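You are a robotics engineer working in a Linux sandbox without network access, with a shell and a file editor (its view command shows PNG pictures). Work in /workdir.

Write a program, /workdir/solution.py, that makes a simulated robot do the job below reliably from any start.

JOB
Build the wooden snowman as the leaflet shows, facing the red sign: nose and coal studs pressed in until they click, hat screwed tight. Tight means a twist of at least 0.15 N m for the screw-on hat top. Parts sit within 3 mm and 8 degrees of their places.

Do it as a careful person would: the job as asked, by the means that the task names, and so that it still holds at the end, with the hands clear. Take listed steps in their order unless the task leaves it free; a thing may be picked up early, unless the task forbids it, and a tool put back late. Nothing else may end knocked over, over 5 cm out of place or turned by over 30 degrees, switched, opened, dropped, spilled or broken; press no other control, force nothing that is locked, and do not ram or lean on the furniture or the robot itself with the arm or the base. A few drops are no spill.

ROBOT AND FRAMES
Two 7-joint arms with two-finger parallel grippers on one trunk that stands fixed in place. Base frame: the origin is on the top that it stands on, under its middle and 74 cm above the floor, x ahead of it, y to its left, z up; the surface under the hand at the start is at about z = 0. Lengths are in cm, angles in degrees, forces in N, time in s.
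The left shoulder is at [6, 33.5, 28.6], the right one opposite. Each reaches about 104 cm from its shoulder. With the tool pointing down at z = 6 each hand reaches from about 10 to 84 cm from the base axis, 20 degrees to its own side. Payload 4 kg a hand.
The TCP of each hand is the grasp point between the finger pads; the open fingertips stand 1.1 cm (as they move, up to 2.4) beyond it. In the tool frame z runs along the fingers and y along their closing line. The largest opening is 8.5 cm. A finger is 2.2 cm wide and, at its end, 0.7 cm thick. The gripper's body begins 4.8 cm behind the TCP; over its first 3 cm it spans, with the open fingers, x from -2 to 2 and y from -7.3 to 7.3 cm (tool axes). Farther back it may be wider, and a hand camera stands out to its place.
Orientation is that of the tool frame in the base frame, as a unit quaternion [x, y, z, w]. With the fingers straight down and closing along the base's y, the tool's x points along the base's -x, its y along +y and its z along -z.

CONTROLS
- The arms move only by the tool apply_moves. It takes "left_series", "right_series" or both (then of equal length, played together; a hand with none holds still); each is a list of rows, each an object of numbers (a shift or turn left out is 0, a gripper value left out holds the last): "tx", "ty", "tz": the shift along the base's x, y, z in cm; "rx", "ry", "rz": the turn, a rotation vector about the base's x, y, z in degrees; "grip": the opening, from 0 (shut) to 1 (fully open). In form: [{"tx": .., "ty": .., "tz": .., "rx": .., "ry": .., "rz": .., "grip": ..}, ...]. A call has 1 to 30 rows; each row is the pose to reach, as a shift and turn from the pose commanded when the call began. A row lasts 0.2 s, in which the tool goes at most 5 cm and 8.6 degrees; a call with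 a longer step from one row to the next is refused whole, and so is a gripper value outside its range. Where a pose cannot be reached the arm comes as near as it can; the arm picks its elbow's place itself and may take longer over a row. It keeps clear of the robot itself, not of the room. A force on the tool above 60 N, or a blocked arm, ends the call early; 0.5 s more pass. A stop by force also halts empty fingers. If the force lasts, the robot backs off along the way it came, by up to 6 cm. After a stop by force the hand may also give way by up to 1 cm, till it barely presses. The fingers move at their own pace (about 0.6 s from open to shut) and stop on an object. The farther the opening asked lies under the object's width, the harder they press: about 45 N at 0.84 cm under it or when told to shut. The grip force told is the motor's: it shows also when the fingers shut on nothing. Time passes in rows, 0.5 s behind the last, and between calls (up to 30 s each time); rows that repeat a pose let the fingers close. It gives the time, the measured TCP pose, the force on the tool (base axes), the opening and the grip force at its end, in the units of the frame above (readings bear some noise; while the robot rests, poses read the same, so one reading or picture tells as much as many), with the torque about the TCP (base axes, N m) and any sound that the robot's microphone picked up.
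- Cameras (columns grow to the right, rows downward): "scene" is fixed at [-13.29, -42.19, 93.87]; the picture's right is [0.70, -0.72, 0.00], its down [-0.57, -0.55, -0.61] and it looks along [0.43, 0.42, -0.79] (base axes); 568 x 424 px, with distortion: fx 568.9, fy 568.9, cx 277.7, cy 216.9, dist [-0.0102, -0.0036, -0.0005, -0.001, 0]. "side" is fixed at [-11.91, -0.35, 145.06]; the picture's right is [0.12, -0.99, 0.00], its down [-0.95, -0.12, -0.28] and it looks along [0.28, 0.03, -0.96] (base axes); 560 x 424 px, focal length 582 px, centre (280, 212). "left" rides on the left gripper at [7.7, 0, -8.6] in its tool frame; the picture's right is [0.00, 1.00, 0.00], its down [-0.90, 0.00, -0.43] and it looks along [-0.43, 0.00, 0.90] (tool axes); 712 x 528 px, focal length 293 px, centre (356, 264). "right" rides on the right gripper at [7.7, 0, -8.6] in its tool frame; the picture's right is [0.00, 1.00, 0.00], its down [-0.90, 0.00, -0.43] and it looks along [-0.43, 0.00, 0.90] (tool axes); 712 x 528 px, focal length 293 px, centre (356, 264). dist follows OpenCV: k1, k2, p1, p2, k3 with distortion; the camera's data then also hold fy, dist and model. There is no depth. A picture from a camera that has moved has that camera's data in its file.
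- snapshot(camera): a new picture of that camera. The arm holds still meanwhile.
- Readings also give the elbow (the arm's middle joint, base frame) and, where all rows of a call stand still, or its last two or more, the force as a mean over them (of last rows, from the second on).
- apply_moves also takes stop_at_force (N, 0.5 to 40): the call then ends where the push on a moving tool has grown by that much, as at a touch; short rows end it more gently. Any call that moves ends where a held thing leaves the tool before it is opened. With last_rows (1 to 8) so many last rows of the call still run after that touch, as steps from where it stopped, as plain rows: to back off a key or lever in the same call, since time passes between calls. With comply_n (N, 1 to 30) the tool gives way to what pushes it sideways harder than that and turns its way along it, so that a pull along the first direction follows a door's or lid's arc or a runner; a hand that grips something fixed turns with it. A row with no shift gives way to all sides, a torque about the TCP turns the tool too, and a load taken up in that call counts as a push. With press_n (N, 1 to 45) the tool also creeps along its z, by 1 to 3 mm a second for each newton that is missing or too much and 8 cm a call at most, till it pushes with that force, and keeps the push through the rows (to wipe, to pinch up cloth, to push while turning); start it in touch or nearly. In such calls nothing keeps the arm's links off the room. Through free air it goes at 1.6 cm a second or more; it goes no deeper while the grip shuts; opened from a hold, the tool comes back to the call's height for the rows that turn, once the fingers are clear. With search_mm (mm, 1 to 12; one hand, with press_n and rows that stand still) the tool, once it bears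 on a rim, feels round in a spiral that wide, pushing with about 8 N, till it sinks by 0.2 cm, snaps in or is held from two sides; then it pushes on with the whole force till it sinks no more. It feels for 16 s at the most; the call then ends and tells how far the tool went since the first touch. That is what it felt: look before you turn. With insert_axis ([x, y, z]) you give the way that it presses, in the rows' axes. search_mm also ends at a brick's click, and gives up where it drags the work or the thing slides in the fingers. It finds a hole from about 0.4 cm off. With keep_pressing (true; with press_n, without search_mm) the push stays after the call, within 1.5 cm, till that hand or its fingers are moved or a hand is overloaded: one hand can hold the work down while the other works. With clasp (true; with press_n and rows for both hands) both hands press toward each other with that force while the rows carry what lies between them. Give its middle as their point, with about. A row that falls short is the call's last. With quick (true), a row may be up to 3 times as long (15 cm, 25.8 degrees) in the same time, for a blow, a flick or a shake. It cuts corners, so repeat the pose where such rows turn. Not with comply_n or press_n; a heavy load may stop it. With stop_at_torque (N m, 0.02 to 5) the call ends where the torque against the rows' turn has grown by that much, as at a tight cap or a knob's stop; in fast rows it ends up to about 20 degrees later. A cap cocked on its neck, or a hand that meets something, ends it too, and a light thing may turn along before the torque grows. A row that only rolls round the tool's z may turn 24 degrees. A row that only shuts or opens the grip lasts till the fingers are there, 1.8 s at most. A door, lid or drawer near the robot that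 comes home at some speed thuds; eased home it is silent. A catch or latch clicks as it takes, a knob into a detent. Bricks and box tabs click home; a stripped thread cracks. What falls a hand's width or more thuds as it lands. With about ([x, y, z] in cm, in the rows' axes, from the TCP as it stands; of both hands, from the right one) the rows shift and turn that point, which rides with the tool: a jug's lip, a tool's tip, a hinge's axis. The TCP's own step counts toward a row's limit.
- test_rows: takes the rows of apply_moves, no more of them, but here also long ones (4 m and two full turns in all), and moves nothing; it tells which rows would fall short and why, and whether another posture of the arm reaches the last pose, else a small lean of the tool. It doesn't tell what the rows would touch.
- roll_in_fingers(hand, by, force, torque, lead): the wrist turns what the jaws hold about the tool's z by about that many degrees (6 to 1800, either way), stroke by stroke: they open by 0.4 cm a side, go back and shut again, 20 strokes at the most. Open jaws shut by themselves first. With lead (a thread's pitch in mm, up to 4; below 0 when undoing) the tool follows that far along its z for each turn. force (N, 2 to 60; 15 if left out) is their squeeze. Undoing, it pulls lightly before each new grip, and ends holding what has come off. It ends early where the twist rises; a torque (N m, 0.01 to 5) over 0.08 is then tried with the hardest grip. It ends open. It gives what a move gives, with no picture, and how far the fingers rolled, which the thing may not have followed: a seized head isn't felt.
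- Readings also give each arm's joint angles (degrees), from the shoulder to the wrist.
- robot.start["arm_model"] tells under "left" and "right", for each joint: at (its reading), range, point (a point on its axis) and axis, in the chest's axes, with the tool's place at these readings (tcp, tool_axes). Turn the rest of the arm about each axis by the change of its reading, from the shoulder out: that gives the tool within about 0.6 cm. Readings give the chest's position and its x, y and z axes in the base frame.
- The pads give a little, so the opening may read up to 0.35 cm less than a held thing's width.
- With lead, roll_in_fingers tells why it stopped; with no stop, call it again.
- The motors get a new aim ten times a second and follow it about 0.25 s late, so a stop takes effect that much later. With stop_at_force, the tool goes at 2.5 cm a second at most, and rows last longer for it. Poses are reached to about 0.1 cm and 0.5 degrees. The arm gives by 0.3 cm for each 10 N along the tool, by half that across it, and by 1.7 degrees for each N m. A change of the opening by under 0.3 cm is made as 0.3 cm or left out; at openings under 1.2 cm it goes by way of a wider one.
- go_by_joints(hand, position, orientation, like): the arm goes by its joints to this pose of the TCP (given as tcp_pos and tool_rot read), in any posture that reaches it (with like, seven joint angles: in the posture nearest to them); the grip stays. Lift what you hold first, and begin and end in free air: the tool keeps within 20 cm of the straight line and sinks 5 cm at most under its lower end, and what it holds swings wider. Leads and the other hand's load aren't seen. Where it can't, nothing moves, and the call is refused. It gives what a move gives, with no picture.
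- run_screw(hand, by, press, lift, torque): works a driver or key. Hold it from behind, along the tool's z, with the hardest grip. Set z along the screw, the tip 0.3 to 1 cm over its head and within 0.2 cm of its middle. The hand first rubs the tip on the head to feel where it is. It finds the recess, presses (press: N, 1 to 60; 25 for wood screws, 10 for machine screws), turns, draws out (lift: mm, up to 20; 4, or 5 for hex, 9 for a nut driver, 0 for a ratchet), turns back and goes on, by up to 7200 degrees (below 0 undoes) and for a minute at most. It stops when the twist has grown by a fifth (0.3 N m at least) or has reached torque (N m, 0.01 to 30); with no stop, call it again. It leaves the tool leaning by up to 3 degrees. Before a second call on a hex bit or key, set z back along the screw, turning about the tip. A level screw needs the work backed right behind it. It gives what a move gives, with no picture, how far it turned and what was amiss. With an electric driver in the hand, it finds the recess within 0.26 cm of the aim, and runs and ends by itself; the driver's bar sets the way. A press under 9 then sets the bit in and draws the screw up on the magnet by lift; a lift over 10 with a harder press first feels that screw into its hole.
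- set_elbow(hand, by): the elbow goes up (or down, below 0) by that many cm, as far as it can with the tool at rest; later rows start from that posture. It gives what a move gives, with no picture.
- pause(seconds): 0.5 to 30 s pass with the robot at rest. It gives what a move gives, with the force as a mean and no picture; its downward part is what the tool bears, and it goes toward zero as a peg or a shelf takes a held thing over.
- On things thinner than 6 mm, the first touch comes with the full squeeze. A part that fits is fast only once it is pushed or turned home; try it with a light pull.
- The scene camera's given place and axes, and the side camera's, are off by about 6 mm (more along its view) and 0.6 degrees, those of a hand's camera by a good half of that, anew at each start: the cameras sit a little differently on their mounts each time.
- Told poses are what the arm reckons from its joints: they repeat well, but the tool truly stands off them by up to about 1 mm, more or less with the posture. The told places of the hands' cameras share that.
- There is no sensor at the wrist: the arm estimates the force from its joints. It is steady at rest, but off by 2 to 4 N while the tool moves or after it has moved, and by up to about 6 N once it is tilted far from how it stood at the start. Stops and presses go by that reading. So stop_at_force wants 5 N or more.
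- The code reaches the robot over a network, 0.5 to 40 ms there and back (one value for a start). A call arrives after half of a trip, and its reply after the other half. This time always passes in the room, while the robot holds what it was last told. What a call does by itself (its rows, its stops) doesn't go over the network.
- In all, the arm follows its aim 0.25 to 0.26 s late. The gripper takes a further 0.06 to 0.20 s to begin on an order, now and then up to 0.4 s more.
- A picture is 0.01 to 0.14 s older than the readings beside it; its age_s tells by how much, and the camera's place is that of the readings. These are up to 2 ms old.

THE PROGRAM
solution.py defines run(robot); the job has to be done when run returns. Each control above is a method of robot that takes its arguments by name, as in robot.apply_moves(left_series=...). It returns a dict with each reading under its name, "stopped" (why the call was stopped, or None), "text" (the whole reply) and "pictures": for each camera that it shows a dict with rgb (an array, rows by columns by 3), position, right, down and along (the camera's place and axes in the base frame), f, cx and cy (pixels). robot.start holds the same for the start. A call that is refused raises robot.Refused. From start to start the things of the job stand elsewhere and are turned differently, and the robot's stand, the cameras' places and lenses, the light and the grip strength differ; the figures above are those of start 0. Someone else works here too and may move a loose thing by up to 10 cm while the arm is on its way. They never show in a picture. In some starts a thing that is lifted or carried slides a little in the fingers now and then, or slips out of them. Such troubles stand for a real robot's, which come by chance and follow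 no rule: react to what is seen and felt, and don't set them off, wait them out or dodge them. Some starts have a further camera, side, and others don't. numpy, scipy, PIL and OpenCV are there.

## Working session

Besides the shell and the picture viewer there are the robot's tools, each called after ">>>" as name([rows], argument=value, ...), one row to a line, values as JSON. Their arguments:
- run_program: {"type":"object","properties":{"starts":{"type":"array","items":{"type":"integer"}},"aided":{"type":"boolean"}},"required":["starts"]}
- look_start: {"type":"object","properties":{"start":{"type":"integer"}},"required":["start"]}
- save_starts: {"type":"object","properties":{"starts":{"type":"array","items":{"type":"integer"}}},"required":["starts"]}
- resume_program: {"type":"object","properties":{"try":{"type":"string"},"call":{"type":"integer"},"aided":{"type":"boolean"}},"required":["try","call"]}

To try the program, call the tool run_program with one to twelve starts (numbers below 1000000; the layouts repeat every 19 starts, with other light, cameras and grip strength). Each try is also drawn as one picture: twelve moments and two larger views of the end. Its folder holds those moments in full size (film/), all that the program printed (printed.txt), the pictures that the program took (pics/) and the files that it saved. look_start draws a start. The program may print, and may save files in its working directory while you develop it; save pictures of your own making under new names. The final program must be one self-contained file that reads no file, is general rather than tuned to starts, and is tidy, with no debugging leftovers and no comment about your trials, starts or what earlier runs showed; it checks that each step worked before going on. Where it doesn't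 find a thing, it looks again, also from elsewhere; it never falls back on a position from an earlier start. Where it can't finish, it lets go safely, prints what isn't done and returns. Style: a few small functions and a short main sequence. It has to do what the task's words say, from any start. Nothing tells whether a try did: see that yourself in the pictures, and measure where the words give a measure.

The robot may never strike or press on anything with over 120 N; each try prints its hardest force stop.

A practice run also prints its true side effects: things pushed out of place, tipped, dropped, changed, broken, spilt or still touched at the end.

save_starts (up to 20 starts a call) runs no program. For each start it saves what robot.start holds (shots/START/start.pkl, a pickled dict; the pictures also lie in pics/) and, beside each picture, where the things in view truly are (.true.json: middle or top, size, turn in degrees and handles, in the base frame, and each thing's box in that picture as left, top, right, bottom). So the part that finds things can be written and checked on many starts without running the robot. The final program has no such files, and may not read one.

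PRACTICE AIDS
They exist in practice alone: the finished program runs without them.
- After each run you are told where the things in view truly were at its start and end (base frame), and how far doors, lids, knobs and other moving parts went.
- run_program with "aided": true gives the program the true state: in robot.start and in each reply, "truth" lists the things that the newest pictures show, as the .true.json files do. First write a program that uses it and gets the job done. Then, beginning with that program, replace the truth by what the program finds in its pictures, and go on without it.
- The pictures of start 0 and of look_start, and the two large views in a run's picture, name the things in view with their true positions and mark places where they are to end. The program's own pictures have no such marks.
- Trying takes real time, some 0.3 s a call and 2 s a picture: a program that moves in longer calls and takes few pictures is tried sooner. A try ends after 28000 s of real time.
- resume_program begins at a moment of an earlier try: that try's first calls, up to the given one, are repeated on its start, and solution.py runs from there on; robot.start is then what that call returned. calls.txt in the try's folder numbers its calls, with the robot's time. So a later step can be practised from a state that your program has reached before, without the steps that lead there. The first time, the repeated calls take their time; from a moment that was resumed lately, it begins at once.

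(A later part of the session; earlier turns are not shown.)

```bash
cd /workdir/runs; grep -B14 -A22 -m1 'slipped' 021_start200/log.txt | cut -c1-230; echo ======; grep -B22 -A10 -m1 'forearm on' 021_start13/log.txt | cut -c1-230
```

```text
[774] 1418s go_by l [33.76 31.96 10.3 ] F [-2.5 -1.  -1.7] w 5.0 [  44   37   52  118  -23   58 -135] dq 1   
[775] 1419s apply l [33.76 31.96 10.3 ] F [-2.5 -1.  -1.6] w 5.48 [  44   37   52  118  -23   58 -135]    
[776] look 132 left head
     see head * 3400 0.95 0.01 67 1.00
     err head[-0.19 -0.03 -0.05]1 nose[-0.19  0.57  0.18]4
[777] 1420s apply l [33.48 32.15  9.39] F [-1.5 -1.1 -0.4] w 5.48 [  43   38   52  119  -24   56 -134]    
[778] 1424s apply l [31.31 33.04  2.89] F [-1.5 -0.1  0.2] w 5.48 [  37   45   45  126  -32   44 -128] {'stop_at_force': 12}   
[779] 1425s apply l [31.32 33.03  2.91] F [-1.5 -0.1  0.1] w 5.48 [  37   45   45  126  -32   44 -128]    
[780] 1426s apply l [31.38 32.99  2.93] F [-1.9 -1.7 -1.4] w 4.12 [  37   45   45  126  -32   44 -128]    
[781] 1428s apply l [31.37 32.98  6.42] F [-1.2 -1.9 -0.8] w 4.12 [  40   40   49  125  -27   49 -130]    
>> put_down head
   way to put the head down left 0.94 z [-0.32  0.13 -0.94] x [-0.87  0.36  0.34]
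[782] 1428s go_by l [31.35 34.36  6.36] F [-0.1 -0.6 -1.5] w 4.12 [  38   40   49  125  -27   48 -128] dq 1   
[783] 1430s go_by l [31.49 35.86  6.77] F [-1.6 -1.  11. ] w 0.0 [  37   40   50  125  -26   48 -127] dq 2  stopped (left hand): the held thing left the tool; the commanded pose is now the measured  
!! put_down the part slipped out of the fingers
>> search head
   way to look there left 1.03 z [ 0.35 -0.35 -0.87] x [-0.61  0.61 -0.5 ]
[784] 1431s go_by l [31.42 36.35  7.77] F [-2.2 -1.6 -0.7] w 0.0 [  34   37   50  126  -25   48 -123] dq 27  stopped (left hand): the held thing left the tool; the commanded pose is now the measured  
!! search the left arm was stopped: stopped (left hand): the held thing left the tool; the commanded pose is now the measured one
>> search head
>> survey
   way to look there left 1.05 z [-0.07 -0.25 -0.97] x [-0.25 -0.93  0.26]
[785] 1436s go_by l [35.11 34.44 12.68] F [-1.7 -0.7 -0.1] w 0.0 [ 35  30  52 119 -24  58 -60] dq 2   
[786] 1440s go_by l [37.64 33.31 18.72] F [-0.8 -1.2 -0.8] w 0.0 [ 35  23  54 113 -22  67   3] dq 2   
[787] 1443s go_by l [38.73 33.03 25.23] F [-2.1 -2.3 -0.1] w 0.0 [ 34  16  54 106 -20  75  67] dq 4   
[788] 1447s go_by l [38.43 33.45 32.13] F [-2. -1. -1.] w 0.0 [ 34   9  56 100 -19  85 130] dq 4   
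[789] look 133 left
     err nose[-0.19  0.57  0.18]4
   way to look there left 0.97 z [-0.25 -0.07 -0.97] x [-0.93 -0.25  0.26]
[790] 1449s go_by l [28.59 31.45 33.44] F [-1.4 -2.7  0.4] w 0.0 [ 52  -7  56 107  -5  88 138] dq 3   
[791] 1451s go_by l [22.76 34.3  32.09] F [-1.4 -1.2 -0.6] w 0.0 [ 72 -22  57 114  10  91 145] dq 1   
[792] look 134 left
     err nose[-0.19  0.57  0.18]4
   way to look there left 1.03 z [ 0.  0. -1.] x [-0.71 -0.71 -0.  ]
[793] 1454s go_by l [28.61 19.91 35.39] F [-1.9 -1.7  1.1] w 0.0 [ 64  -7  28 103   5  85 112] dq 0   
[794] 1456s go_by l [26.49  1.84 33.08] F [-2.4 -1.9 -0.5] w 0.0 [56  9  0 92  0 79 78] dq 0   
[795] look 135 left
======
[1403] 2602s go_by l [24.89 37.8  23.03] F [0.1 1.5 0.4] w 0.0 [-23  -2  -2 126  -4  67  24] dq 1   
[1404] 2604s go_by l [26.2  35.72 23.95] F [-0.1  1.3  0.3] w 0.0 [ -2  -6  -3 126   6  64  58] dq 3   
[1405] 2607s go_by l [28.86 32.15 25.8 ] F [0.2 1.2 1.9] w 0.0 [ 19 -10  -2 127  16  62  91] dq 2   
[1406] look 240 left
     err broom[-0.12  0.4   0.  ]0 twig1[-0.12  0.33 -0.05]0 twig2[-0.16  0.34 -0.05]0
   locate head 3.1 -0.0
>> fetch head
>> face head
   way to look there left 0.51 z [ 0.  0. -1.] x [-0.97 -0.26 -0.  ]
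[1407] 2610s go_by l [33.97 33.59 20.21] F [0.  1.3 0. ] w 0.0 [ -5   5 -19 125  18  53 118] dq 2   
[1408] 2612s go_by l [38.3  34.47 14.34] F [-0.6  0.5 -0.2] w 0.0 [-35  22 -41 122  21  44 145] dq 1   
[1409] look 241 left head
     see head * 2936 0.96 0.03 62 0.87
     err broom[-0.12  0.4   0.  ]0 twig1[-0.12  0.33 -0.05]0 twig2[-0.16  0.34 -0.05]0 head[-0.04  0.1  -0.15]48
   orient head -0.28 -0.29 0.94
   marks [0.47 0.   0.   0.19 0.29]
   plan head [33.57 34.8   2.21] [31.93 16.18 12.76] ('left', 0.29, 'h', 1.85, 'tilt 20', 'cam', 'low') 1.8s
>> take head
   way to the head left 0.29 z [-0.63  0.7  -0.34] x [-0.23  0.25  0.94]
   tree search
[1410] 2621s go_by l [35.85 34.19  9.7 ] F [ 0.9  0.5 -0.5] w 0.0 [-12  40 -22 105  17  68  44] dq 0   
[1411] 2626s go_by l [33.94 33.67  8.53] F [ 0.6  1.2 -1.6] w 0.0 [ 10  59  -3  88  14  93 -58] dq 1 {'the left forearm leant on something, up to 5 N': ''}  
[1412] 2631s go_by l [34.89 30.42 11.14] F [-0.2  2.  -1.1] w 0.0 [  31   74   17   74   10  113 -136] dq 25 {'the left forearm leant on something, up to 68 N': '', 'hardest press of base, trunk or arm so far': '66 N'} stopped (le
!! take the left arm was stopped: stopped (left hand): the arm was blocked (forearm on something outside); the commanded pose is now the measured one
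>> fetch head
   plan head [33.57 34.8   2.21] [31.93 16.18 12.76] ('left', 0.42, 'h', 1.85, 'tilt 20', 'cam', 'low') 1.2s
>> take head
   way to the head left 0.42 z [-0.63  0.7  -0.34] x [-0.23  0.25  0.94]
[1413] 2633s go_by l [37.62 29.06  8.08] F [-0.4  0.7 -0.3] w 0.0 [  33   75   18   70   10  109 -145] dq 2 {'the left forearm leant on something, up to 11 N': '', 'hardest press of base, trunk or arm so far': '66 N'}  
[1414] 2634s go_by l [40.53 27.13  5.28] F [-0.4  0.3 -1.3] w 0.0 [  35   75   16   66   11  105 -156] dq 1 {'the left forearm leant on something, up to 9 N': '', 'hardest press of base, trunk or arm so far': '66 N'}  
[1415] 2636s apply l [40.52 27.12  5.26] F [-0.3  0.3 -1.4] w 5.47 [  35   75   16   66   11  105 -156]  {'the left forearm leant on something, up to 5 N': '', 'hardest press of base, trunk or arm so far': '66 N'}  
[1416] look 242 left head
     see head * 2983 0.87 0.09 108 0.85
```

```bash
cd /workdir/runs; grep -v '^\[[0-9]*\] [0-9]*s' 021_start13/log.txt | grep -B12 -A3 -m1 'no way to look' | cut -c1-200; echo =====; grep -v '^\[[0-9]*\] [0-9]*s' 021_start204/log.txt | grep -A42 -m1 'fetch hat' | cut -c1-200; echo ====;  grep -B12 -A3 -m1 'no free way' 021_start201/log.txt | cut -c1-200
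```

```text
   way to the head left 0.29 z [-0.63  0.7  -0.34] x [-0.23  0.25  0.94]
   tree search
!! take the left arm was stopped: stopped (left hand): the arm was blocked (forearm on something outside); the commanded pose is now the measured one
>> fetch head
   plan head [33.57 34.8   2.21] [31.93 16.18 12.76] ('left', 0.42, 'h', 1.85, 'tilt 20', 'cam', 'low') 1.2s
>> take head
   way to the head left 0.42 z [-0.63  0.7  -0.34] x [-0.23  0.25  0.94]
[1416] look 242 left head
     see head * 2983 0.87 0.09 108 0.85
     err stand[0.1  0.34 0.01]0 board[-0.16  0.33 -0.  ]0 broom[-0.12  0.4   0.  ]0 twig1[-0.12  0.33 -0.05]0 twig2[-0.16  0.34 -0.05]0 head[-0.12  0.15 -0.06]94
>> insert head
   way to the place of the head left 0.8 z [ 0.34 -0.01 -0.94] x [-0.94  0.03 -0.34]
!! insert there is no way to look there
>> insert head
   way to the place of the head left 0.74 z [ 0.34 -0.01 -0.94] x [-0.94  0.03 -0.34]
!! insert there is no way to look there
=====
>> fetch hat
   plan hat [37.5  -3.01  0.  ] [31.92 13.89 18.3 ] ('left', 0.63, 'h', 1.6, 'tilt 0', 'cam', 'low') 0.5s
>> take hat
   way to the hat left 0.63 z [ 0.  0. -1.] x [-0.97 -0.26 -0.  ]
   tree search
[606] look 101 left hat
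     see hat * 1674 0.82 0.12 47 0.98
     see leaflet  3128 0.09 0.89 0 0.00
   locate leaflet 4.6
     err hat[-0.1  -0.01  0.  ]0
!! take not where it should be: leaflet
>> fetch hat
   plan hat [37.5  -3.01  0.  ] [31.91 13.88 18.3 ] None 0.0s
>> set_aside hat
   plan hat [16.    3.    0.05] [31.91 13.88 18.3 ] ('left', 0.89, 'h', 1.6, 'tilt 0', 'cam', 'low') 0.6s
   plan hat [37.5  -3.01  0.  ] [16.    3.    0.05] None 0.3s
   plan hat [19.    0.    0.05] [31.91 13.88 18.3 ] ('left', 0.93, 'h', 1.6, 'tilt 0', 'cam', 'low') 0.7s
   plan hat [37.5  -3.01  0.  ] [19.    0.    0.05] None 0.3s
   plan hat [34.   33.    0.05] [31.91 13.88 18.3 ] ('left', 0.89, 'h', 1.6, 'tilt 0', 'cam', 'low') 0.4s
   plan hat [37.5  -3.01  0.  ] [34.   33.    0.05] None 0.3s
   plan hat [28.   33.    0.05] [31.91 13.88 18.3 ] ('right', 0.49, 'h', 1.6, 'tilt 0', 'cam', 'low') 0.4s
   plan hat [37.5  -3.01  0.  ] [28.   33.    0.05] None 0.3s
   plan hat [ 19.  -33.    0.4] [31.91 13.88 18.3 ] None 0.2s
   plan hat [31.  36.   0.4] [31.91 13.88 18.3 ] ('left', 0.66, 'h', 1.6, 'tilt 0', 'cam', 'low') 0.3s
   plan hat [37.5  -3.01  0.  ] [31.  36.   0.4] None 0.3s
   plan hat [22.  33.   0.9] [31.91 13.88 18.3 ] ('right', 0.61, 'h', 1.6, 'tilt 0', 'cam', 'low') 0.4s
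   plan hat [37.5  -3.01  0.  ] [22.  33.   0.9] None 0.3s
   plan hat [25.  36.   0.9] [31.91 13.88 18.3 ] None 0.1s
   plan hat [14.87  1.87  1.46] [31.91 13.88 18.3 ] None 0.0s
   plan hat [17.5   0.57  1.46] [31.91 13.88 18.3 ] None 0.0s
   plan hat [35.43 32.28  1.46] [31.91 13.88 18.3 ] None 0.0s
   plan hat [29.6  32.97  1.46] [31.91 13.88 18.3 ] None 0.0s
   plan hat [ 18.35 -34.46   1.81] [31.91 13.88 18.3 ] None 0.0s
   plan hat [32.33 35.11  1.81] [31.91 13.88 18.3 ] None 0.0s
   plan hat [22.3  34.57  2.31] [31.91 13.88 18.3 ] None 0.0s
   plan hat [26.15 34.89  2.31] [31.91 13.88 18.3 ] None 0.0s
   plan hat [37.5  -3.01  0.  ] [16.    3.    0.05] None 0.3s
   plan hat [37.5  -3.01  0.  ] [19.    0.    0.05] None 0.3s
   plan hat [37.5  -3.01  0.  ] [34.   33.    0.05] None 0.3s
   plan hat [37.5  -3.01  0.  ] [28.   33.    0.05] None 0.3s
   plan hat [37.5  -3.01  0.  ] [ 19.  -33.    0.4] None 0.3s
   plan hat [37.5  -3.01  0.  ] [31.  36.   0.4] None 0.3s
   plan hat [37.5  -3.01  0.  ] [22.  33.   0.9] None 0.3s
====
[3197] 5862s go_by l [36.76 31.35 13.3 ] F [-1.4  2.9  1.6] w 5.03 [ 8 46  0 90  5 89  5] dq 0   
[3198] look 585 left head
     see head * 3052 0.80 0.15 0 0.00
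     see leaflet  229383 0.19 0.70 0 0.00
   locate leaflet 5.0
     err head[ 0.04  0.01 -0.05]2 broom[-0.04  0.31  0.  ]0 twig1[-0.    0.33 -0.05]0 twig2[ 0.    0.35 -0.05]0 nose[ 0.26  0.23 -0.01]-0 stud1[0.19 0.28 0.  ]0 stud2[0.06 0.4  0.07]-1
!! face not where it should be: leaflet
>> fetch head
>> face head
   way to look there right 0.68 z [ 0.25  0.07 -0.97] x [-0.93 -0.25 -0.26]
   tree search
   tree search
!! face there is no free way for the left arm
>> fetch head
>> face head
   way to look there right 0.51 z [ 0.22  0.13 -0.97] x [-0.84 -0.48 -0.26]
```

```bash
cd /workdir/runs; grep -v '^\[[0-9]*\] [0-9]*s' 021_start202/log.txt | grep -A400 -m1 'fetch stud1' | grep -v 'way to look\|^   plan.*None' | cut -c1-180 | head -330
```

```text
>> fetch stud1
   plan stud1 [40.7  -3.5   0.66] [31.16  3.51  4.52] ('right', 0.59, 'h', 2.3, 'tilt 88', 'cam', 'low') 0.2s
>> take stud1
   way to the stud right 0.59 z [-0.  0. -1.] x [ 0.68 -0.73 -0.  ]
[882] look 129 right stud1
     refit tree 0.44
     see stud1 * 571 0.80 0.11 36 0.92
     err tree[ 0.16  0.26 -0.05]0 stud1[ 0.02  0.12 -0.01]-2
>> insert stud1
   way to the place of the stud right 0.7 z [-0.12  0.48 -0.87] x [0.96 0.29 0.03]
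   tree search
[906] look 130 left big
     see big * 3398 0.92 0.00 55 1.00
     err big[ 0.09 -0.09  0.  ]-0 tree[ 0.15  0.26 -0.05]0 stud1*[ 0.06 -0.12 -0.09]1
[907] look 131 right
     err tree[ 0.16  0.26 -0.05]0 stud1*[ 0.15  0.03 -0.08]4
[909] look 132 left big
     see big * 3430 0.91 0.00 56 1.00
     err big[ 0.09 -0.09  0.  ]0 tree[ 0.16  0.26 -0.05]0 stud1*[ 0.17 -0.07 -0.15]-2
[910] look 133 right
     err tree[ 0.16  0.26 -0.05]0 stud1*[ 0.13  0.01 -0.03]-1
>> hold_stand
   way to hold the stand left 0.81 z [-0.59 -0.63 -0.5 ] x [-0.34 -0.36  0.87]
[920] look 134 left big
     see big * 9666 0.85 0.00 95 1.00
     err big[ 0.08 -0.09  0.  ]0 stud1*[ 0.06 -0.03  0.  ]-2
[921] look 135 right
     refit scarf 0.00
     see scarf  27439 0.79 0.00 16 0.00
     err stud1*[ 0.07  0.02 -0.02]-2
[925] look 136 left
     err stud1*[ 0.12 -0.    0.01]-4
   offset [-0.    0.   -0.01] 0.9
!! insert the left arm fell short
>> click_in stud1
   way to press the stud in right 0.88 z [-0.28  0.87 -0.41] x [-0.13  0.39  0.91]
[939] look 137 right stud1
     see brim  2803 0.96 0.01 59 0.47
     see stud1 * 495 0.55 0.00 20 1.00
     err stud1[ 0.1  0.  -0. ]1
[948] look 138 right stud1
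     see stud1 * 400 0.60 0.00 18 1.00
     err stud1[0.07 0.07 0.  ]0
>> fetch stud2
   plan stud2 [47.15 -0.64  0.7 ] [31.28  3.64  9.47] ('right', 0.78, 'h', 2.3, 'tilt 89', 'cam', 'high') 0.4s
>> take stud2
   way to the stud right 0.78 z [-0. -0. -1.] x [-0.63 -0.78  0.  ]
[955] look 139 right stud2
     see stud2 * 505 0.75 0.16 32 0.94
     err stud2[0.02 0.08 0.01]-1
>> insert stud2
   way to the place of the stud right 0.85 z [-0.3   0.92 -0.26] x [-0.95 -0.31 -0.01]
[972] look 140 left middle
     see middle * 987 0.97 0.00 19 1.00
     err stud2*[ 0.29  0.15 -0.02]1 middle[0.04 0.03 0.05]-0
[973] look 141 right
     err stud2*[ 0.1   0.16 -0.05]1
[975] look 142 left middle
     see middle * 980 0.96 0.00 19 0.95
     err stud2*[ 0.12  0.12 -0.07]-0 middle[0.04 0.03 0.05]0
[976] look 143 right
     err stud2*[ 0.12  0.15 -0.07]-0
>> hold_stand
   way to hold the stand left 0.86 z [-0.51 -0.55 -0.67] x [-0.46 -0.49  0.74]
[984] look 144 left middle
     see middle * 24410 0.92 0.00 106 0.97
     err stud2*[ 0.04 -0.04 -0.01]1 middle[0.04 0.02 0.05]-0
[985] look 145 right
     err stud2*[ 0.05 -0.01 -0.02]1
[989] look 146 left
     err stud2*[ 0.1   0.07 -0.08]-0
   offset [ 0.03 -0.06 -0.07] 0.8
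[993] look 147 right stud2
     see stud2 * 955 0.86 0.03 22 1.00
     err stud2[ 0.   -0.03  0.03]4
>> click_in stud2
   way to press the stud in right 0.93 z [-0.32  0.91 -0.28] x [-0.09  0.26  0.96]
   tree search
[1001] look 148 right stud2
     see stud2 * 467 0.64 0.20 19 1.00
     err stud2[0.06 0.01 0.02]4
[1010] look 149 right stud2
     see stud2 * 418 0.65 0.21 17 1.00
     err stud2[0.11 0.06 0.05]1
>> fetch nose
>> set_aside nose
   plan nose [ 24.04 -17.07   1.11] [31.76  3.79 14.47] ('right', 0.42, 'h', 2.35, 'tilt 104', 'cam', 'high') 0.3s
   plan nose [ 30.08 -11.05   1.11] [31.76  3.79 14.47] ('right', 0.37, 'h', 2.35, 'tilt 104', 'cam', 'high') 0.3s
   plan nose [24.28 -8.95  1.46] [31.76  3.79 14.47] ('right', 0.37, 'h', 2.35, 'tilt 104', 'cam', 'high') 0.4s
   plan nose [ 16.94 -12.97   1.96] [31.76  3.79 14.47] ('right', 0.3, 'h', 2.35, 'tilt 104', 'cam', 'high') 0.4s
>> nudge nose
   way to get at the nose right 1.59 z [-0.35  0.61 -0.71] x [-0.35  0.61  0.71]
[1016] look 150 right nose
     see nose * 835 0.83 0.04 48 0.85
     err nose[0.2  0.04 0.06]-3
!! set_aside the nose could not be gripped as it lay
>> search nose
[1034] look 151 left
[1043] look 152 right
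   locate nose 3.4 3.2 0.5
>> fetch nose
   plan nose [ 22.16 -31.75   0.77] [31.76  3.79 14.47] ('left', 0.16, 'h', 2.35, 'tilt 104', 'cam', 'high') 0.2s
>> take nose
   way to the nose left 0.16 z [-0.23  0.01 -0.97] x [-0.97  0.02  0.23]
[1055] look 153 left nose
     see nose * 677 0.89 0.02 43 0.84
     err nose[0.06 0.02 0.14]-0
>> insert nose
   way to the place of the nose left 0.43 z [-0.06 -0.64 -0.77] x [-0.97 -0.13  0.19]
   tree search
[1078] look 154 right head
     see head * 1361 0.85 0.05 43 1.00
     err head[0.04 0.03 0.05]-1 nose*[ 0.15  0.23 -0.17]-1
[1079] look 155 left
     err nose*[ 0.16  0.09 -0.08]-2
[1081] look 156 right head
     see head * 1361 0.84 0.05 43 0.98
     err head[0.04 0.03 0.05]-1 nose*[ 0.17  0.06 -0.04]-2
[1082] look 157 left
     err nose*[ 0.15  0.1  -0.03]-2
>> hold_stand
   way to hold the stand right 0.84 z [-0.22  0.71 -0.67] x [-0.2   0.64  0.74]
[1094] look 158 right head
     refit scarf 0.28
     see head * 0 0.00 0.00 0 0.00
     see scarf  9178 0.81 0.00 69 0.43
     err head[0.04 0.03 0.05]-1 stud1[0.19 0.06 0.  ]-5 stud2[0.13 0.02 0.08]-6 nose*[0.22 0.01 0.03]-2
[1095] look 159 left
     err stud1[ 0.19  0.07 -0.  ]-5 stud2[0.13 0.03 0.08]-6 nose*[0.2  0.05 0.02]-2
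[1099] look 160 right
     err stud1[ 0.19  0.07 -0.  ]-7 stud2[0.13 0.03 0.08]-6 nose*[0.11 0.02 0.02]1
   offset [0.04 0.   0.11] 0.8
!! insert the right arm fell short
>> click_in stud1
   way to press the stud in right 0.96 z [-0.28  0.87 -0.41] x [-0.13  0.39  0.91]
   tree search
[1110] look 161 right stud1
     refit brim 0.39
     see brim  2307 0.95 0.01 57 0.30
     see stud1 * 392 0.62 0.00 18 1.00
     err stud1[ 0.18  0.07 -0.  ]-6 stud2[0.13 0.03 0.08]-6
[1119] look 162 right stud1
     see brim  2376 0.95 0.01 57 0.46
     see stud1 * 420 0.59 0.00 18 1.00
     err stud1[ 0.18 -0.04 -0.  ]1 stud2[ 0.13 -0.08  0.08]-6
>> click_in stud2
   way to press the stud in right 0.93 z [-0.32  0.91 -0.28] x [-0.09  0.26  0.96]
[1122] look 163 right stud2
     see stud2 * 389 0.70 0.17 18 1.00
     err stud2[ 0.13 -0.08  0.08]-6
[1131] look 164 right stud2
     see stud2 * 409 0.67 0.22 17 1.00
     err stud2[0.02 0.05 0.04]1
>> click_in nose
   way to press the nose in right 0.9 z [-0.28  0.95 -0.14] x [-0.04  0.13  0.99]
[1134] look 165 right nose
     see nose * 759 0.67 0.00 38 0.92
     err nose[ 0.11 -0.05  0.02]-1
[1143] look 166 right nose
     see nose * 764 0.75 0.00 38 0.95
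     err nose[ 0.14 -0.07  0.08]-2
>> fetch broom
   plan broom [ 45.12 -32.8    0.4 ] [32.7  -1.2   0.58] ('right', 0.78, 'h', 7.8, 'tilt 20', 'cam', 'high') 0.7s
>> take broom
   way to the broom right 0.78 z [-0.21  0.27 -0.94] x [-0.57  0.75  0.34]
[1147] look 167 right broom
     see broom * 629 0.80 0.00 29 0.97
     err broom[0.02 0.2  0.  ]0
>> insert broom
   way to the place of the broom right 0.84 z [-0.18  0.29 -0.94] x [-0.5   0.79  0.35]
[1163] look 168 left stand
     see stand * 26101 0.99 0.00 159 0.89
     err stand[ 0.   -0.01  0.02]-0 broom*[-0.02  0.01  0.09]1
[1164] look 169 right
     err broom*[-0.03  0.08  0.07]0
[1166] look 170 left stand
     see stand * 26104 0.99 0.00 157 0.94
     err stand[-0.   -0.    0.02]-0 broom*[-0.02  0.06  0.  ]-1
[1167] look 171 right
     err broom*[0.03 0.05 0.  ]-1
[1169] look 172 left stand
     see stand * 26013 0.98 0.00 156 0.93
     err stand[-0.    0.    0.02]-0 broom*[0.06 0.1  0.01]-1
[1170] look 173 right
     err broom*[ 0.02  0.11 -0.  ]-0
[1173] look 174 left
     err broom*[0.02 0.04 0.07]0
   offset [0.08 0.   0.16] 0.1
[1176] look 175 left broom
     see broom * 1250 0.74 0.03 69 1.00
     err broom[ 0.1   0.09 -0.05]0
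>> fetch tree
   plan tree [ 31.46 -21.74   0.  ] [31.73  9.07  0.91] ('left', 0.69, 'h', 2.1, 'tilt 20', 'cam', 'low') 3.2s
>> take tree
   way to the tree left 0.69 z [-0.3  -0.17 -0.94] x [ 0.81  0.47 -0.34]
   tree search
[1189] look 176 left tree
     see tree * 2358 0.97 0.02 69 0.80
     err tree[ 0.06  0.16 -0.05]0
>> insert tree
   way to the place of the tree left 0.76 z [-0.03 -0.35 -0.94] x [ 0.08  0.93 -0.35]
[1206] look 177 right stand
     see stand * 0 0.00 0.00 0 0.00
     see leaflet  233379 0.26 0.60 0 0.00
     err stand[0.06 0.03 0.02]-0 tree*[-0.21  0.03 -0.05]0
[1207] look 178 left
     err tree*[-0.04 -0.09  0.06]0
[1209] look 179 right stand
     see stand * 0 0.00 0.00 0 0.00
     see leaflet  234811 0.27 0.59 0 0.00
     err stand[0.04 0.04 0.02]-0 tree*[-0.02 -0.05 -0.  ]-1
[1210] look 180 left
     err tree*[ 0.01 -0.05  0.02]-1
[1212] look 181 right stand
     see stand * 0 0.00 0.00 0 0.00
     see leaflet  233414 0.27 0.59 0 0.00
     err stand[0.04 0.04 0.02]-0 tree*[-0.01 -0.1   0.02]-1
[1213] look 182 left
     err tree*[ 0.   -0.13  0.03]-1
[1216] look 183 right
     see leaflet  230404 0.27 0.59 0 0.00
     err tree*[-0.17  0.01  0.04]1
   offset [ 0.11 -0.06  0.2 ] 1.0
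[1219] look 184 right tree
     see leaflet  235515 0.27 0.59 0 0.00
     see tree * 1044 0.77 0.06 31 0.87
     err tree[-0.   -0.08  0.08]1
>> fetch twig1
   plan twig1 [ 44.65 -16.8    0.4 ] [33.04  3.23 10.17] ('right', 1.0, 'h', 5.2, 'tilt 0', 'cam', 'low') 0.8s
>> take twig1
   way to the twig right 1.0 z [ 0.  0. -1.] x [-0. -1. -0.]
[1230] look 185 right twig1
     see twig1 * 568 0.71 0.05 35 0.83
     err twig1[-0.04  0.19 -0.05]0
>> insert twig1
   way to the place of the twig right 1.0 z [-0.27  0.77 -0.57] x [-0.64 -0.59 -0.5 ]
[1247] look 186 left middle
     see middle * 964 0.95 0.00 21 0.95
     err twig1*[-0.03  0.01 -0.06]1 middle[-0.06  0.03  0.05]0
[1248] look 187 right
     err twig1*[-0.07  0.01  0.02]1
[1250] look 188 left middle
     see middle * 957 0.96 0.00 22 0.95
     err twig1*[-0.01  0.02 -0.04]1 middle[-0.06  0.03  0.05]0
[1251] look 189 right
     err twig1*[ 0.01  0.04 -0.01]1
>> hold_stand
   way to hold the stand left 0.81 z [-0.5  -0.55 -0.67] x [-0.45 -0.49  0.74]
[1261] look 190 left middle
     refit scarf 0.06
     see scarf  3977 0.79 0.00 48 0.08
     see middle * 25554 0.88 0.01 78 0.86
     err twig1*[-0.04 -0.02  0.02]1 middle[-0.06  0.03  0.05]1
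[1262] look 191 right
     err twig1*[ 0.04 -0.03  0.02]1
[1265] look 192 left
     refit scarf 0.06 twig1 0.14
     see scarf  3772 0.79 0.00 48 0.06
     see twig1  2085 0.14 0.01 57 0.25
     err twig1*[0.06 0.08 0.14]1
   offset [-0.15  0.13  0.07] 1.1
!! insert the left arm fell short
>> fetch twig2
   plan twig2 [ 44.8 -21.8   0.4] [32.31  5.15 10.17] ('left', 0.81, 'h', 5.2, 'tilt 35', 'cam', 'high') 2.5s
>> take twig2
   way to the twig left 0.81 z [-0.22 -0.53 -0.82] x [-0.31 -0.76  0.57]
[1277] look 193 left twig2
     see twig2 * 458 0.75 0.03 23 0.96
     err twig2[-0.    0.19 -0.05]0
>> insert twig2
   way to the place of the twig left 0.96 z [-0.14 -0.46 -0.88] x [-0.68  0.69 -0.25]
[1297] look 194 right middle
     see middle * 1546 0.96 0.00 21 1.00
     err twig2*[-0.01  0.   -0.01]0 middle[-0.06  0.03  0.05]0
[1298] look 195 left
     err twig2*[ 0.02  0.02 -0.03]-0
[1300] look 196 right middle
     see middle * 1552 0.96 0.00 21 1.00
     err twig2*[-0.02 -0.04  0.02]-1 middle[-0.06  0.03  0.05]0
[1301] look 197 left
     err twig2*[-0.   -0.04  0.01]-1
>> hold_stand
   way to hold the stand right 0.75 z [-0.26  0.82 -0.5 ] x [-0.15  0.48  0.86]
[1310] look 198 right middle
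     refit twig1 0.10
     see twig1  6646 0.82 0.06 74 0.31
     see middle * 12274 0.85 0.02 84 0.96
     err twig1[0.05 0.64 0.01]5 twig2*[ 0.07 -0.05 -0.07]-0 middle[-0.06  0.03  0.05]1
[1311] look 199 left
     see stud2  46 0.38 0.58 5 1.00
     err twig1[0.05 0.64 0.01]5 twig2*[ 0.04 -0.03 -0.06]-0
[1314] look 200 right
     err twig1[-0.14  0.5   0.07]6 twig2*[-0.   -0.03  0.01]0
   offset [0.03 0.01 0.04] 0.3
!! insert the right arm fell short
>> fetch twig1
   plan twig1 [32.84  3.91 10.41] [32.97  3.2  10.17] ('right', 1.02, 'h', 5.2, 'tilt 0', 'cam', 'low') 0.3s
>> take twig1
   way to the twig right 1.02 z [-0.26  0.85 -0.45] x [-0.13  0.43  0.89]
[1325] look 201 right twig1
     refit twig1 0.41
     see twig1 * 669 0.67 0.14 35 0.94
     err twig1[ 0.01  0.58 -0.15]10
!! take the twig does not lie as it seemed to
>> fetch twig1
   plan twig1 [33.36  2.63 10.38] [33.54  1.74 10.17] ('right', 1.06, 'h', 5.2, 'tilt 0', 'cam', 'low') 0.2s
>> take twig1
   way to the twig right 1.06 z [-0.27  0.88 -0.39] x [-0.24  0.33  0.91]
[1328] look 202 right twig1
     see twig1 * 539 0.68 0.17 29 0.90
     err twig1[ 0.03  0.54 -0.05]8
>> insert twig1
   way to the place of the twig right 1.08 z [-0.26  0.78 -0.57] x [-0.75 -0.53 -0.39]
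[1342] look 203 left middle
     see middle * 920 0.94 0.00 14 0.93
     err twig1*[ 0.01  0.05 -0.09]1 middle[0.04 0.03 0.05]-0
[1343] look 204 right
     err twig1*[-0.01  0.06 -0.05]0
[1345] look 205 left middle
     see middle * 927 0.93 0.00 13 0.92
     err twig1*[0.07 0.06 0.03]-0 middle[0.04 0.03 0.05]0
[1346] look 206 right
     err twig1*[ 0.06  0.05 -0.06]-0
>> hold_stand
   way to hold the stand left 0.86 z [-0.5  -0.55 -0.67] x [-0.45 -0.49  0.74]
[1356] look 207 left middle
     refit scarf 0.09 middle 0.41
     see scarf  3361 0.79 0.00 46 0.22
     see middle * 25558 0.87 0.02 70 0.64
     err broom[ 0.2   0.25 -0.19]-3 twig1*[-0.12 -0.07 -0.08]0 middle[0.04 0.05 0.05]1
```

View /workdir/runs/021_start202/film.png

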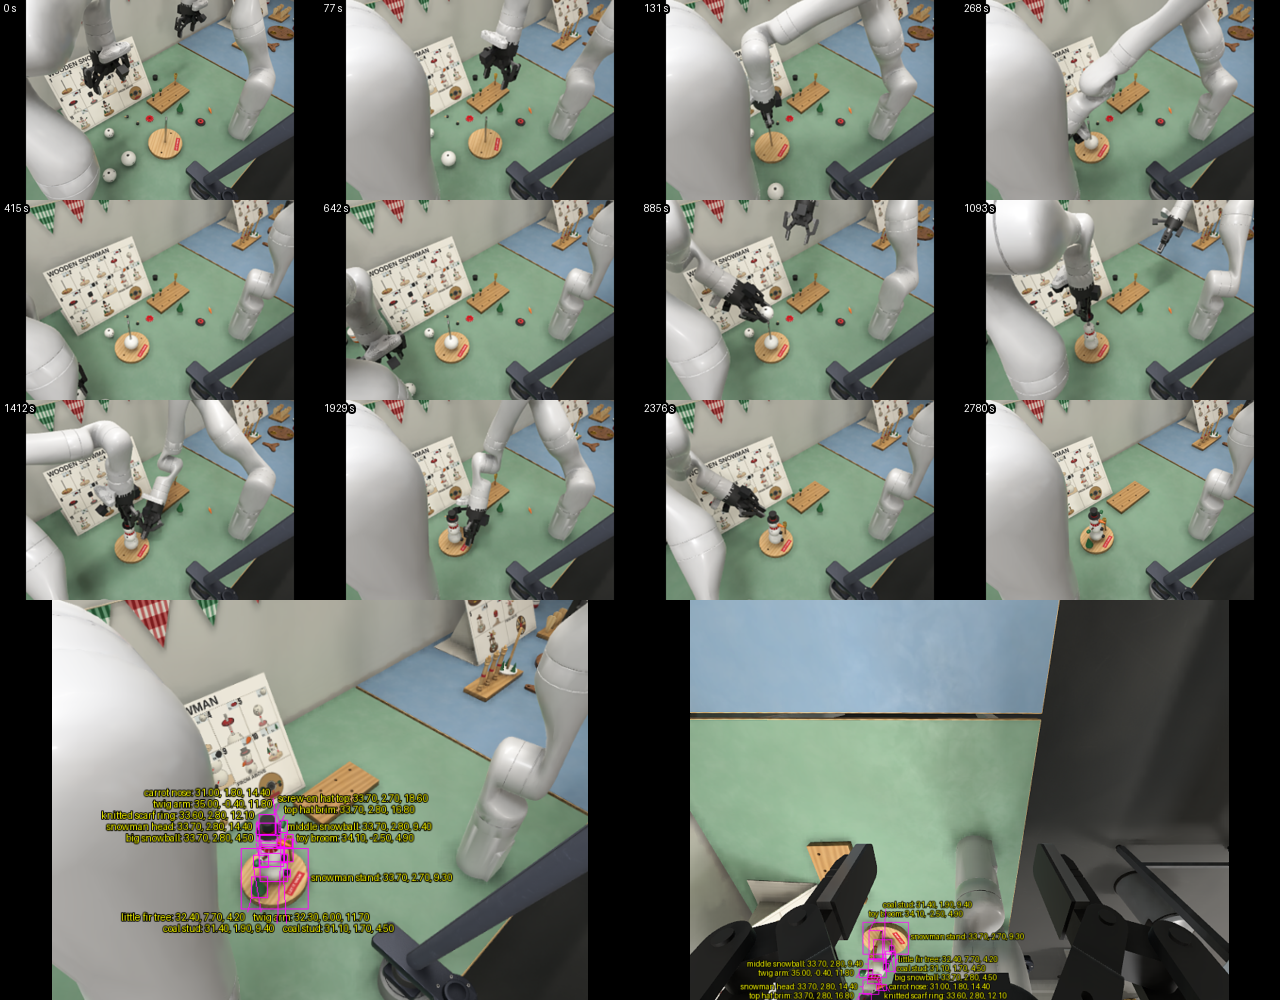

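```bash
cd /workdir; export OMP_NUM_THREADS=1; python dev/rp.py 021:202 /tmp/a.png middle 0 1 2 190 192 198 135 >/dev/null; grep -v '^\[[0-9]*\] [0-9]*s' runs/021_start202/log.txt | grep -A400 -m1 'look 207' | grep -v 'way to look\|^   plan.*None' | cut -c1-180 | head -90
```

```text
[1356] look 207 left middle
     refit scarf 0.09 middle 0.41
     see scarf  3361 0.79 0.00 46 0.22
     see middle * 25558 0.87 0.02 70 0.64
     err broom[ 0.2   0.25 -0.19]-3 twig1*[-0.12 -0.07 -0.08]0 middle[0.04 0.05 0.05]1
[1357] look 208 right
     err broom[ 0.18  0.25 -0.19]-3 twig1*[ 0.02  0.01 -0.04]0
[1360] look 209 left
     refit scarf 0.18 twig1 0.16 middle 0.44
     see scarf  3295 0.78 0.00 45 0.36
     see twig1  1946 0.14 0.01 53 0.19
     err broom[ 0.2   0.25 -0.18]-3 twig1*[-0.01 -0.03  0.01]0
   offset [ 0.04 -0.1   0.05] 0.3
!! insert the left arm fell short
>> inspect stand
[1376] look 210 left big middle
     see big * 1740 0.91 0.00 38 1.00
     see head * 1103 0.86 0.02 31 1.00
     see brim * 1392 0.83 0.03 55 1.00
     see scarf * 492 0.71 0.00 22 0.77
     see hat * 1656 0.81 0.01 31 0.97
     see tree * 1299 0.91 0.00 42 0.95
     see broom * 81 0.31 0.14 5 1.00
     see twig1 * 0 0.00 0.00 0 0.00
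     see twig2 * 571 0.65 0.16 31 0.90
     see stud1 * 159 0.53 0.00 15 1.00
     see stud2 * 192 0.62 0.10 16 1.00
     see middle * 1432 0.91 0.01 17 1.00
     see nose * 408 0.82 0.00 27 0.96
   locate broom 1.6 1.6 1.9
     err big[-0.01  0.02  0.  ]-1 stud1[0.15 0.03 0.02]-5 stud2[0.09 0.08 0.06]-4 middle[0.04 0.04 0.05]0
!! inspect not where it should be: broom
>> search broom
[1379] look 211 left
     refit leaflet 0.37
     err stud1[0.14 0.03 0.02]-6 stud2[0.09 0.08 0.07]-6
[1382] look 212 left
     err stud1[0.15 0.02 0.02]-6 stud2[0.1  0.07 0.06]-6
   locate broom 3.2 1.9 3.2
>> inspect stand
[1385] look 213 left big middle
     see big * 1871 0.92 0.00 33 1.00
     see head * 993 0.88 0.02 38 0.84
     see brim * 1386 0.83 0.01 56 1.00
     see scarf * 469 0.75 0.00 19 0.95
     see hat * 1683 0.81 0.00 31 0.94
     see tree * 1189 0.89 0.00 36 0.97
     see twig1 * 279 0.71 0.19 17 0.88
     see twig2 * 650 0.72 0.07 42 0.95
     see stud1 * 217 0.64 0.00 16 1.00
     see stud2 * 259 0.74 0.00 18 1.00
     see middle * 1538 0.93 0.01 16 0.88
     see nose * 423 0.90 0.00 27 0.96
     see broom * 505 0.58 0.03 35 0.94
     err big[-0.01  0.02  0.  ]-0 twig2[ 0.21 -0.17 -0.22]3 stud1[0.17 0.02 0.02]-7 stud2[0.08 0.07 0.07]-7 middle[0.04 0.04 0.05]0 nose[0.31 0.16 0.05]-3
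[1388] look 214 left big middle
     see big * 1728 0.94 0.00 36 1.00
     see head * 866 0.86 0.03 43 1.00
     see brim * 1345 0.79 0.02 55 1.00
     see scarf * 376 0.61 0.02 19 0.89
     see hat * 1658 0.79 0.01 30 1.00
     see tree * 982 0.87 0.02 38 0.95
     see twig1 * 624 0.67 0.11 45 0.96
     see twig2 * 657 0.63 0.13 48 0.90
     see stud1 * 258 0.68 0.00 18 1.00
     see stud2 * 306 0.78 0.00 19 1.00
     see middle * 1455 0.93 0.01 17 0.94
     see nose * 419 0.95 0.00 26 0.92
     see broom * 762 0.82 0.00 47 0.94
     err big[-0.01  0.02  0.  ]-0 stud1[0.16 0.01 0.02]-7 stud2[0.07 0.05 0.06]-7 middle[0.03 0.04 0.05]1 nose[0.35 0.15 0.02]-1
[1404] look 215 right big middle
     see big * 1490 0.74 0.00 38 0.92
     see head * 1952 0.75 0.03 44 0.93
     see brim * 1107 0.84 0.00 52 0.83
     see scarf * 638 0.66 0.00 23 1.00
     see hat * 1832 0.87 0.00 53 1.00
     see tree * 8 0.01 0.75 0 0.00
     see twig1 * 524 0.71 0.12 30 0.93
     see twig2 * 0 0.00 0.00 0 0.00
     see stud1 * 179 0.56 0.00 14 1.00
     see stud2 * 218 0.70 0.20 16 1.00
     see middle * 1797 0.88 0.02 18 0.94
     see nose * 409 0.74 0.00 26 0.85
     see broom * 1016 0.80 0.00 58 0.84
     err big[-0.02  0.02  0.  ]-0 stud1[0.18 0.01 0.01]-6 stud2[0.1  0.06 0.04]-5 middle[0.04 0.04 0.05]1 nose[ 0.43  0.15 -0.03]2
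[1409] look 216 right big middle
     see big * 887 0.86 0.00 18 1.00
     see head * 395 0.85 0.03 30 1.00
     see brim * 565 0.73 0.12 35 1.00
     see scarf * 233 0.52 0.01 12 1.00
```

View /tmp/a.png

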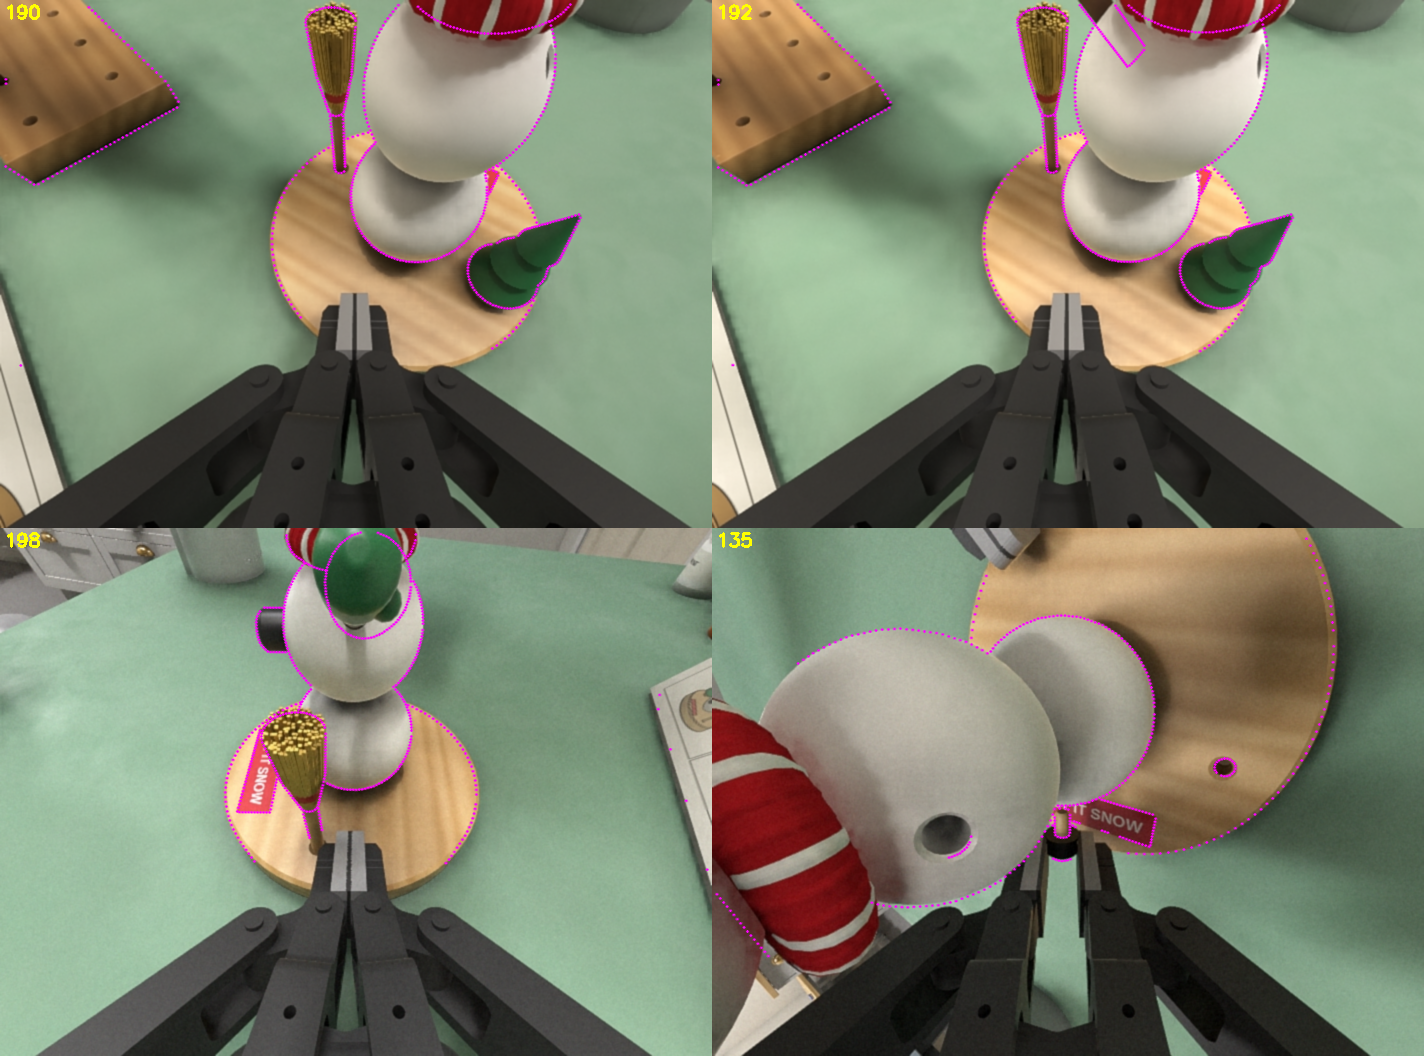

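```bash
cd /workdir; export OMP_NUM_THREADS=1; python dev/rp.py 021:202 /tmp/a.png head 100 3 2 213 214 215 210 >/dev/null; grep -v '^\[[0-9]*\] [0-9]*s' runs/021_start202/log.txt | grep -A400 -m1 'look 216' | grep 'err\|>>' | cut -c1-220 | head
```

```text
     err big[-0.02  0.02  0.  ]-0 stud1[0.18 0.01 0.01]-7 stud2[0.1  0.06 0.04]-6 middle[0.04 0.04 0.05]1 nose[ 0.43  0.15 -0.03]2
>> click_in nose
     err stud1[0.17 0.02 0.  ]-7 stud2[0.11 0.06 0.03]-5 nose[ 0.43  0.15 -0.03]2
     err stud1[ 0.17 -0.    0.  ]-8 stud2[ 0.22 -0.05  0.03]-5 nose[ 0.13 -0.08  0.05]-0
>> click_in stud1
>> click_in stud1
>> click_in stud1
>> click_in stud1
>> click_in stud1
>> click_in stud1
```

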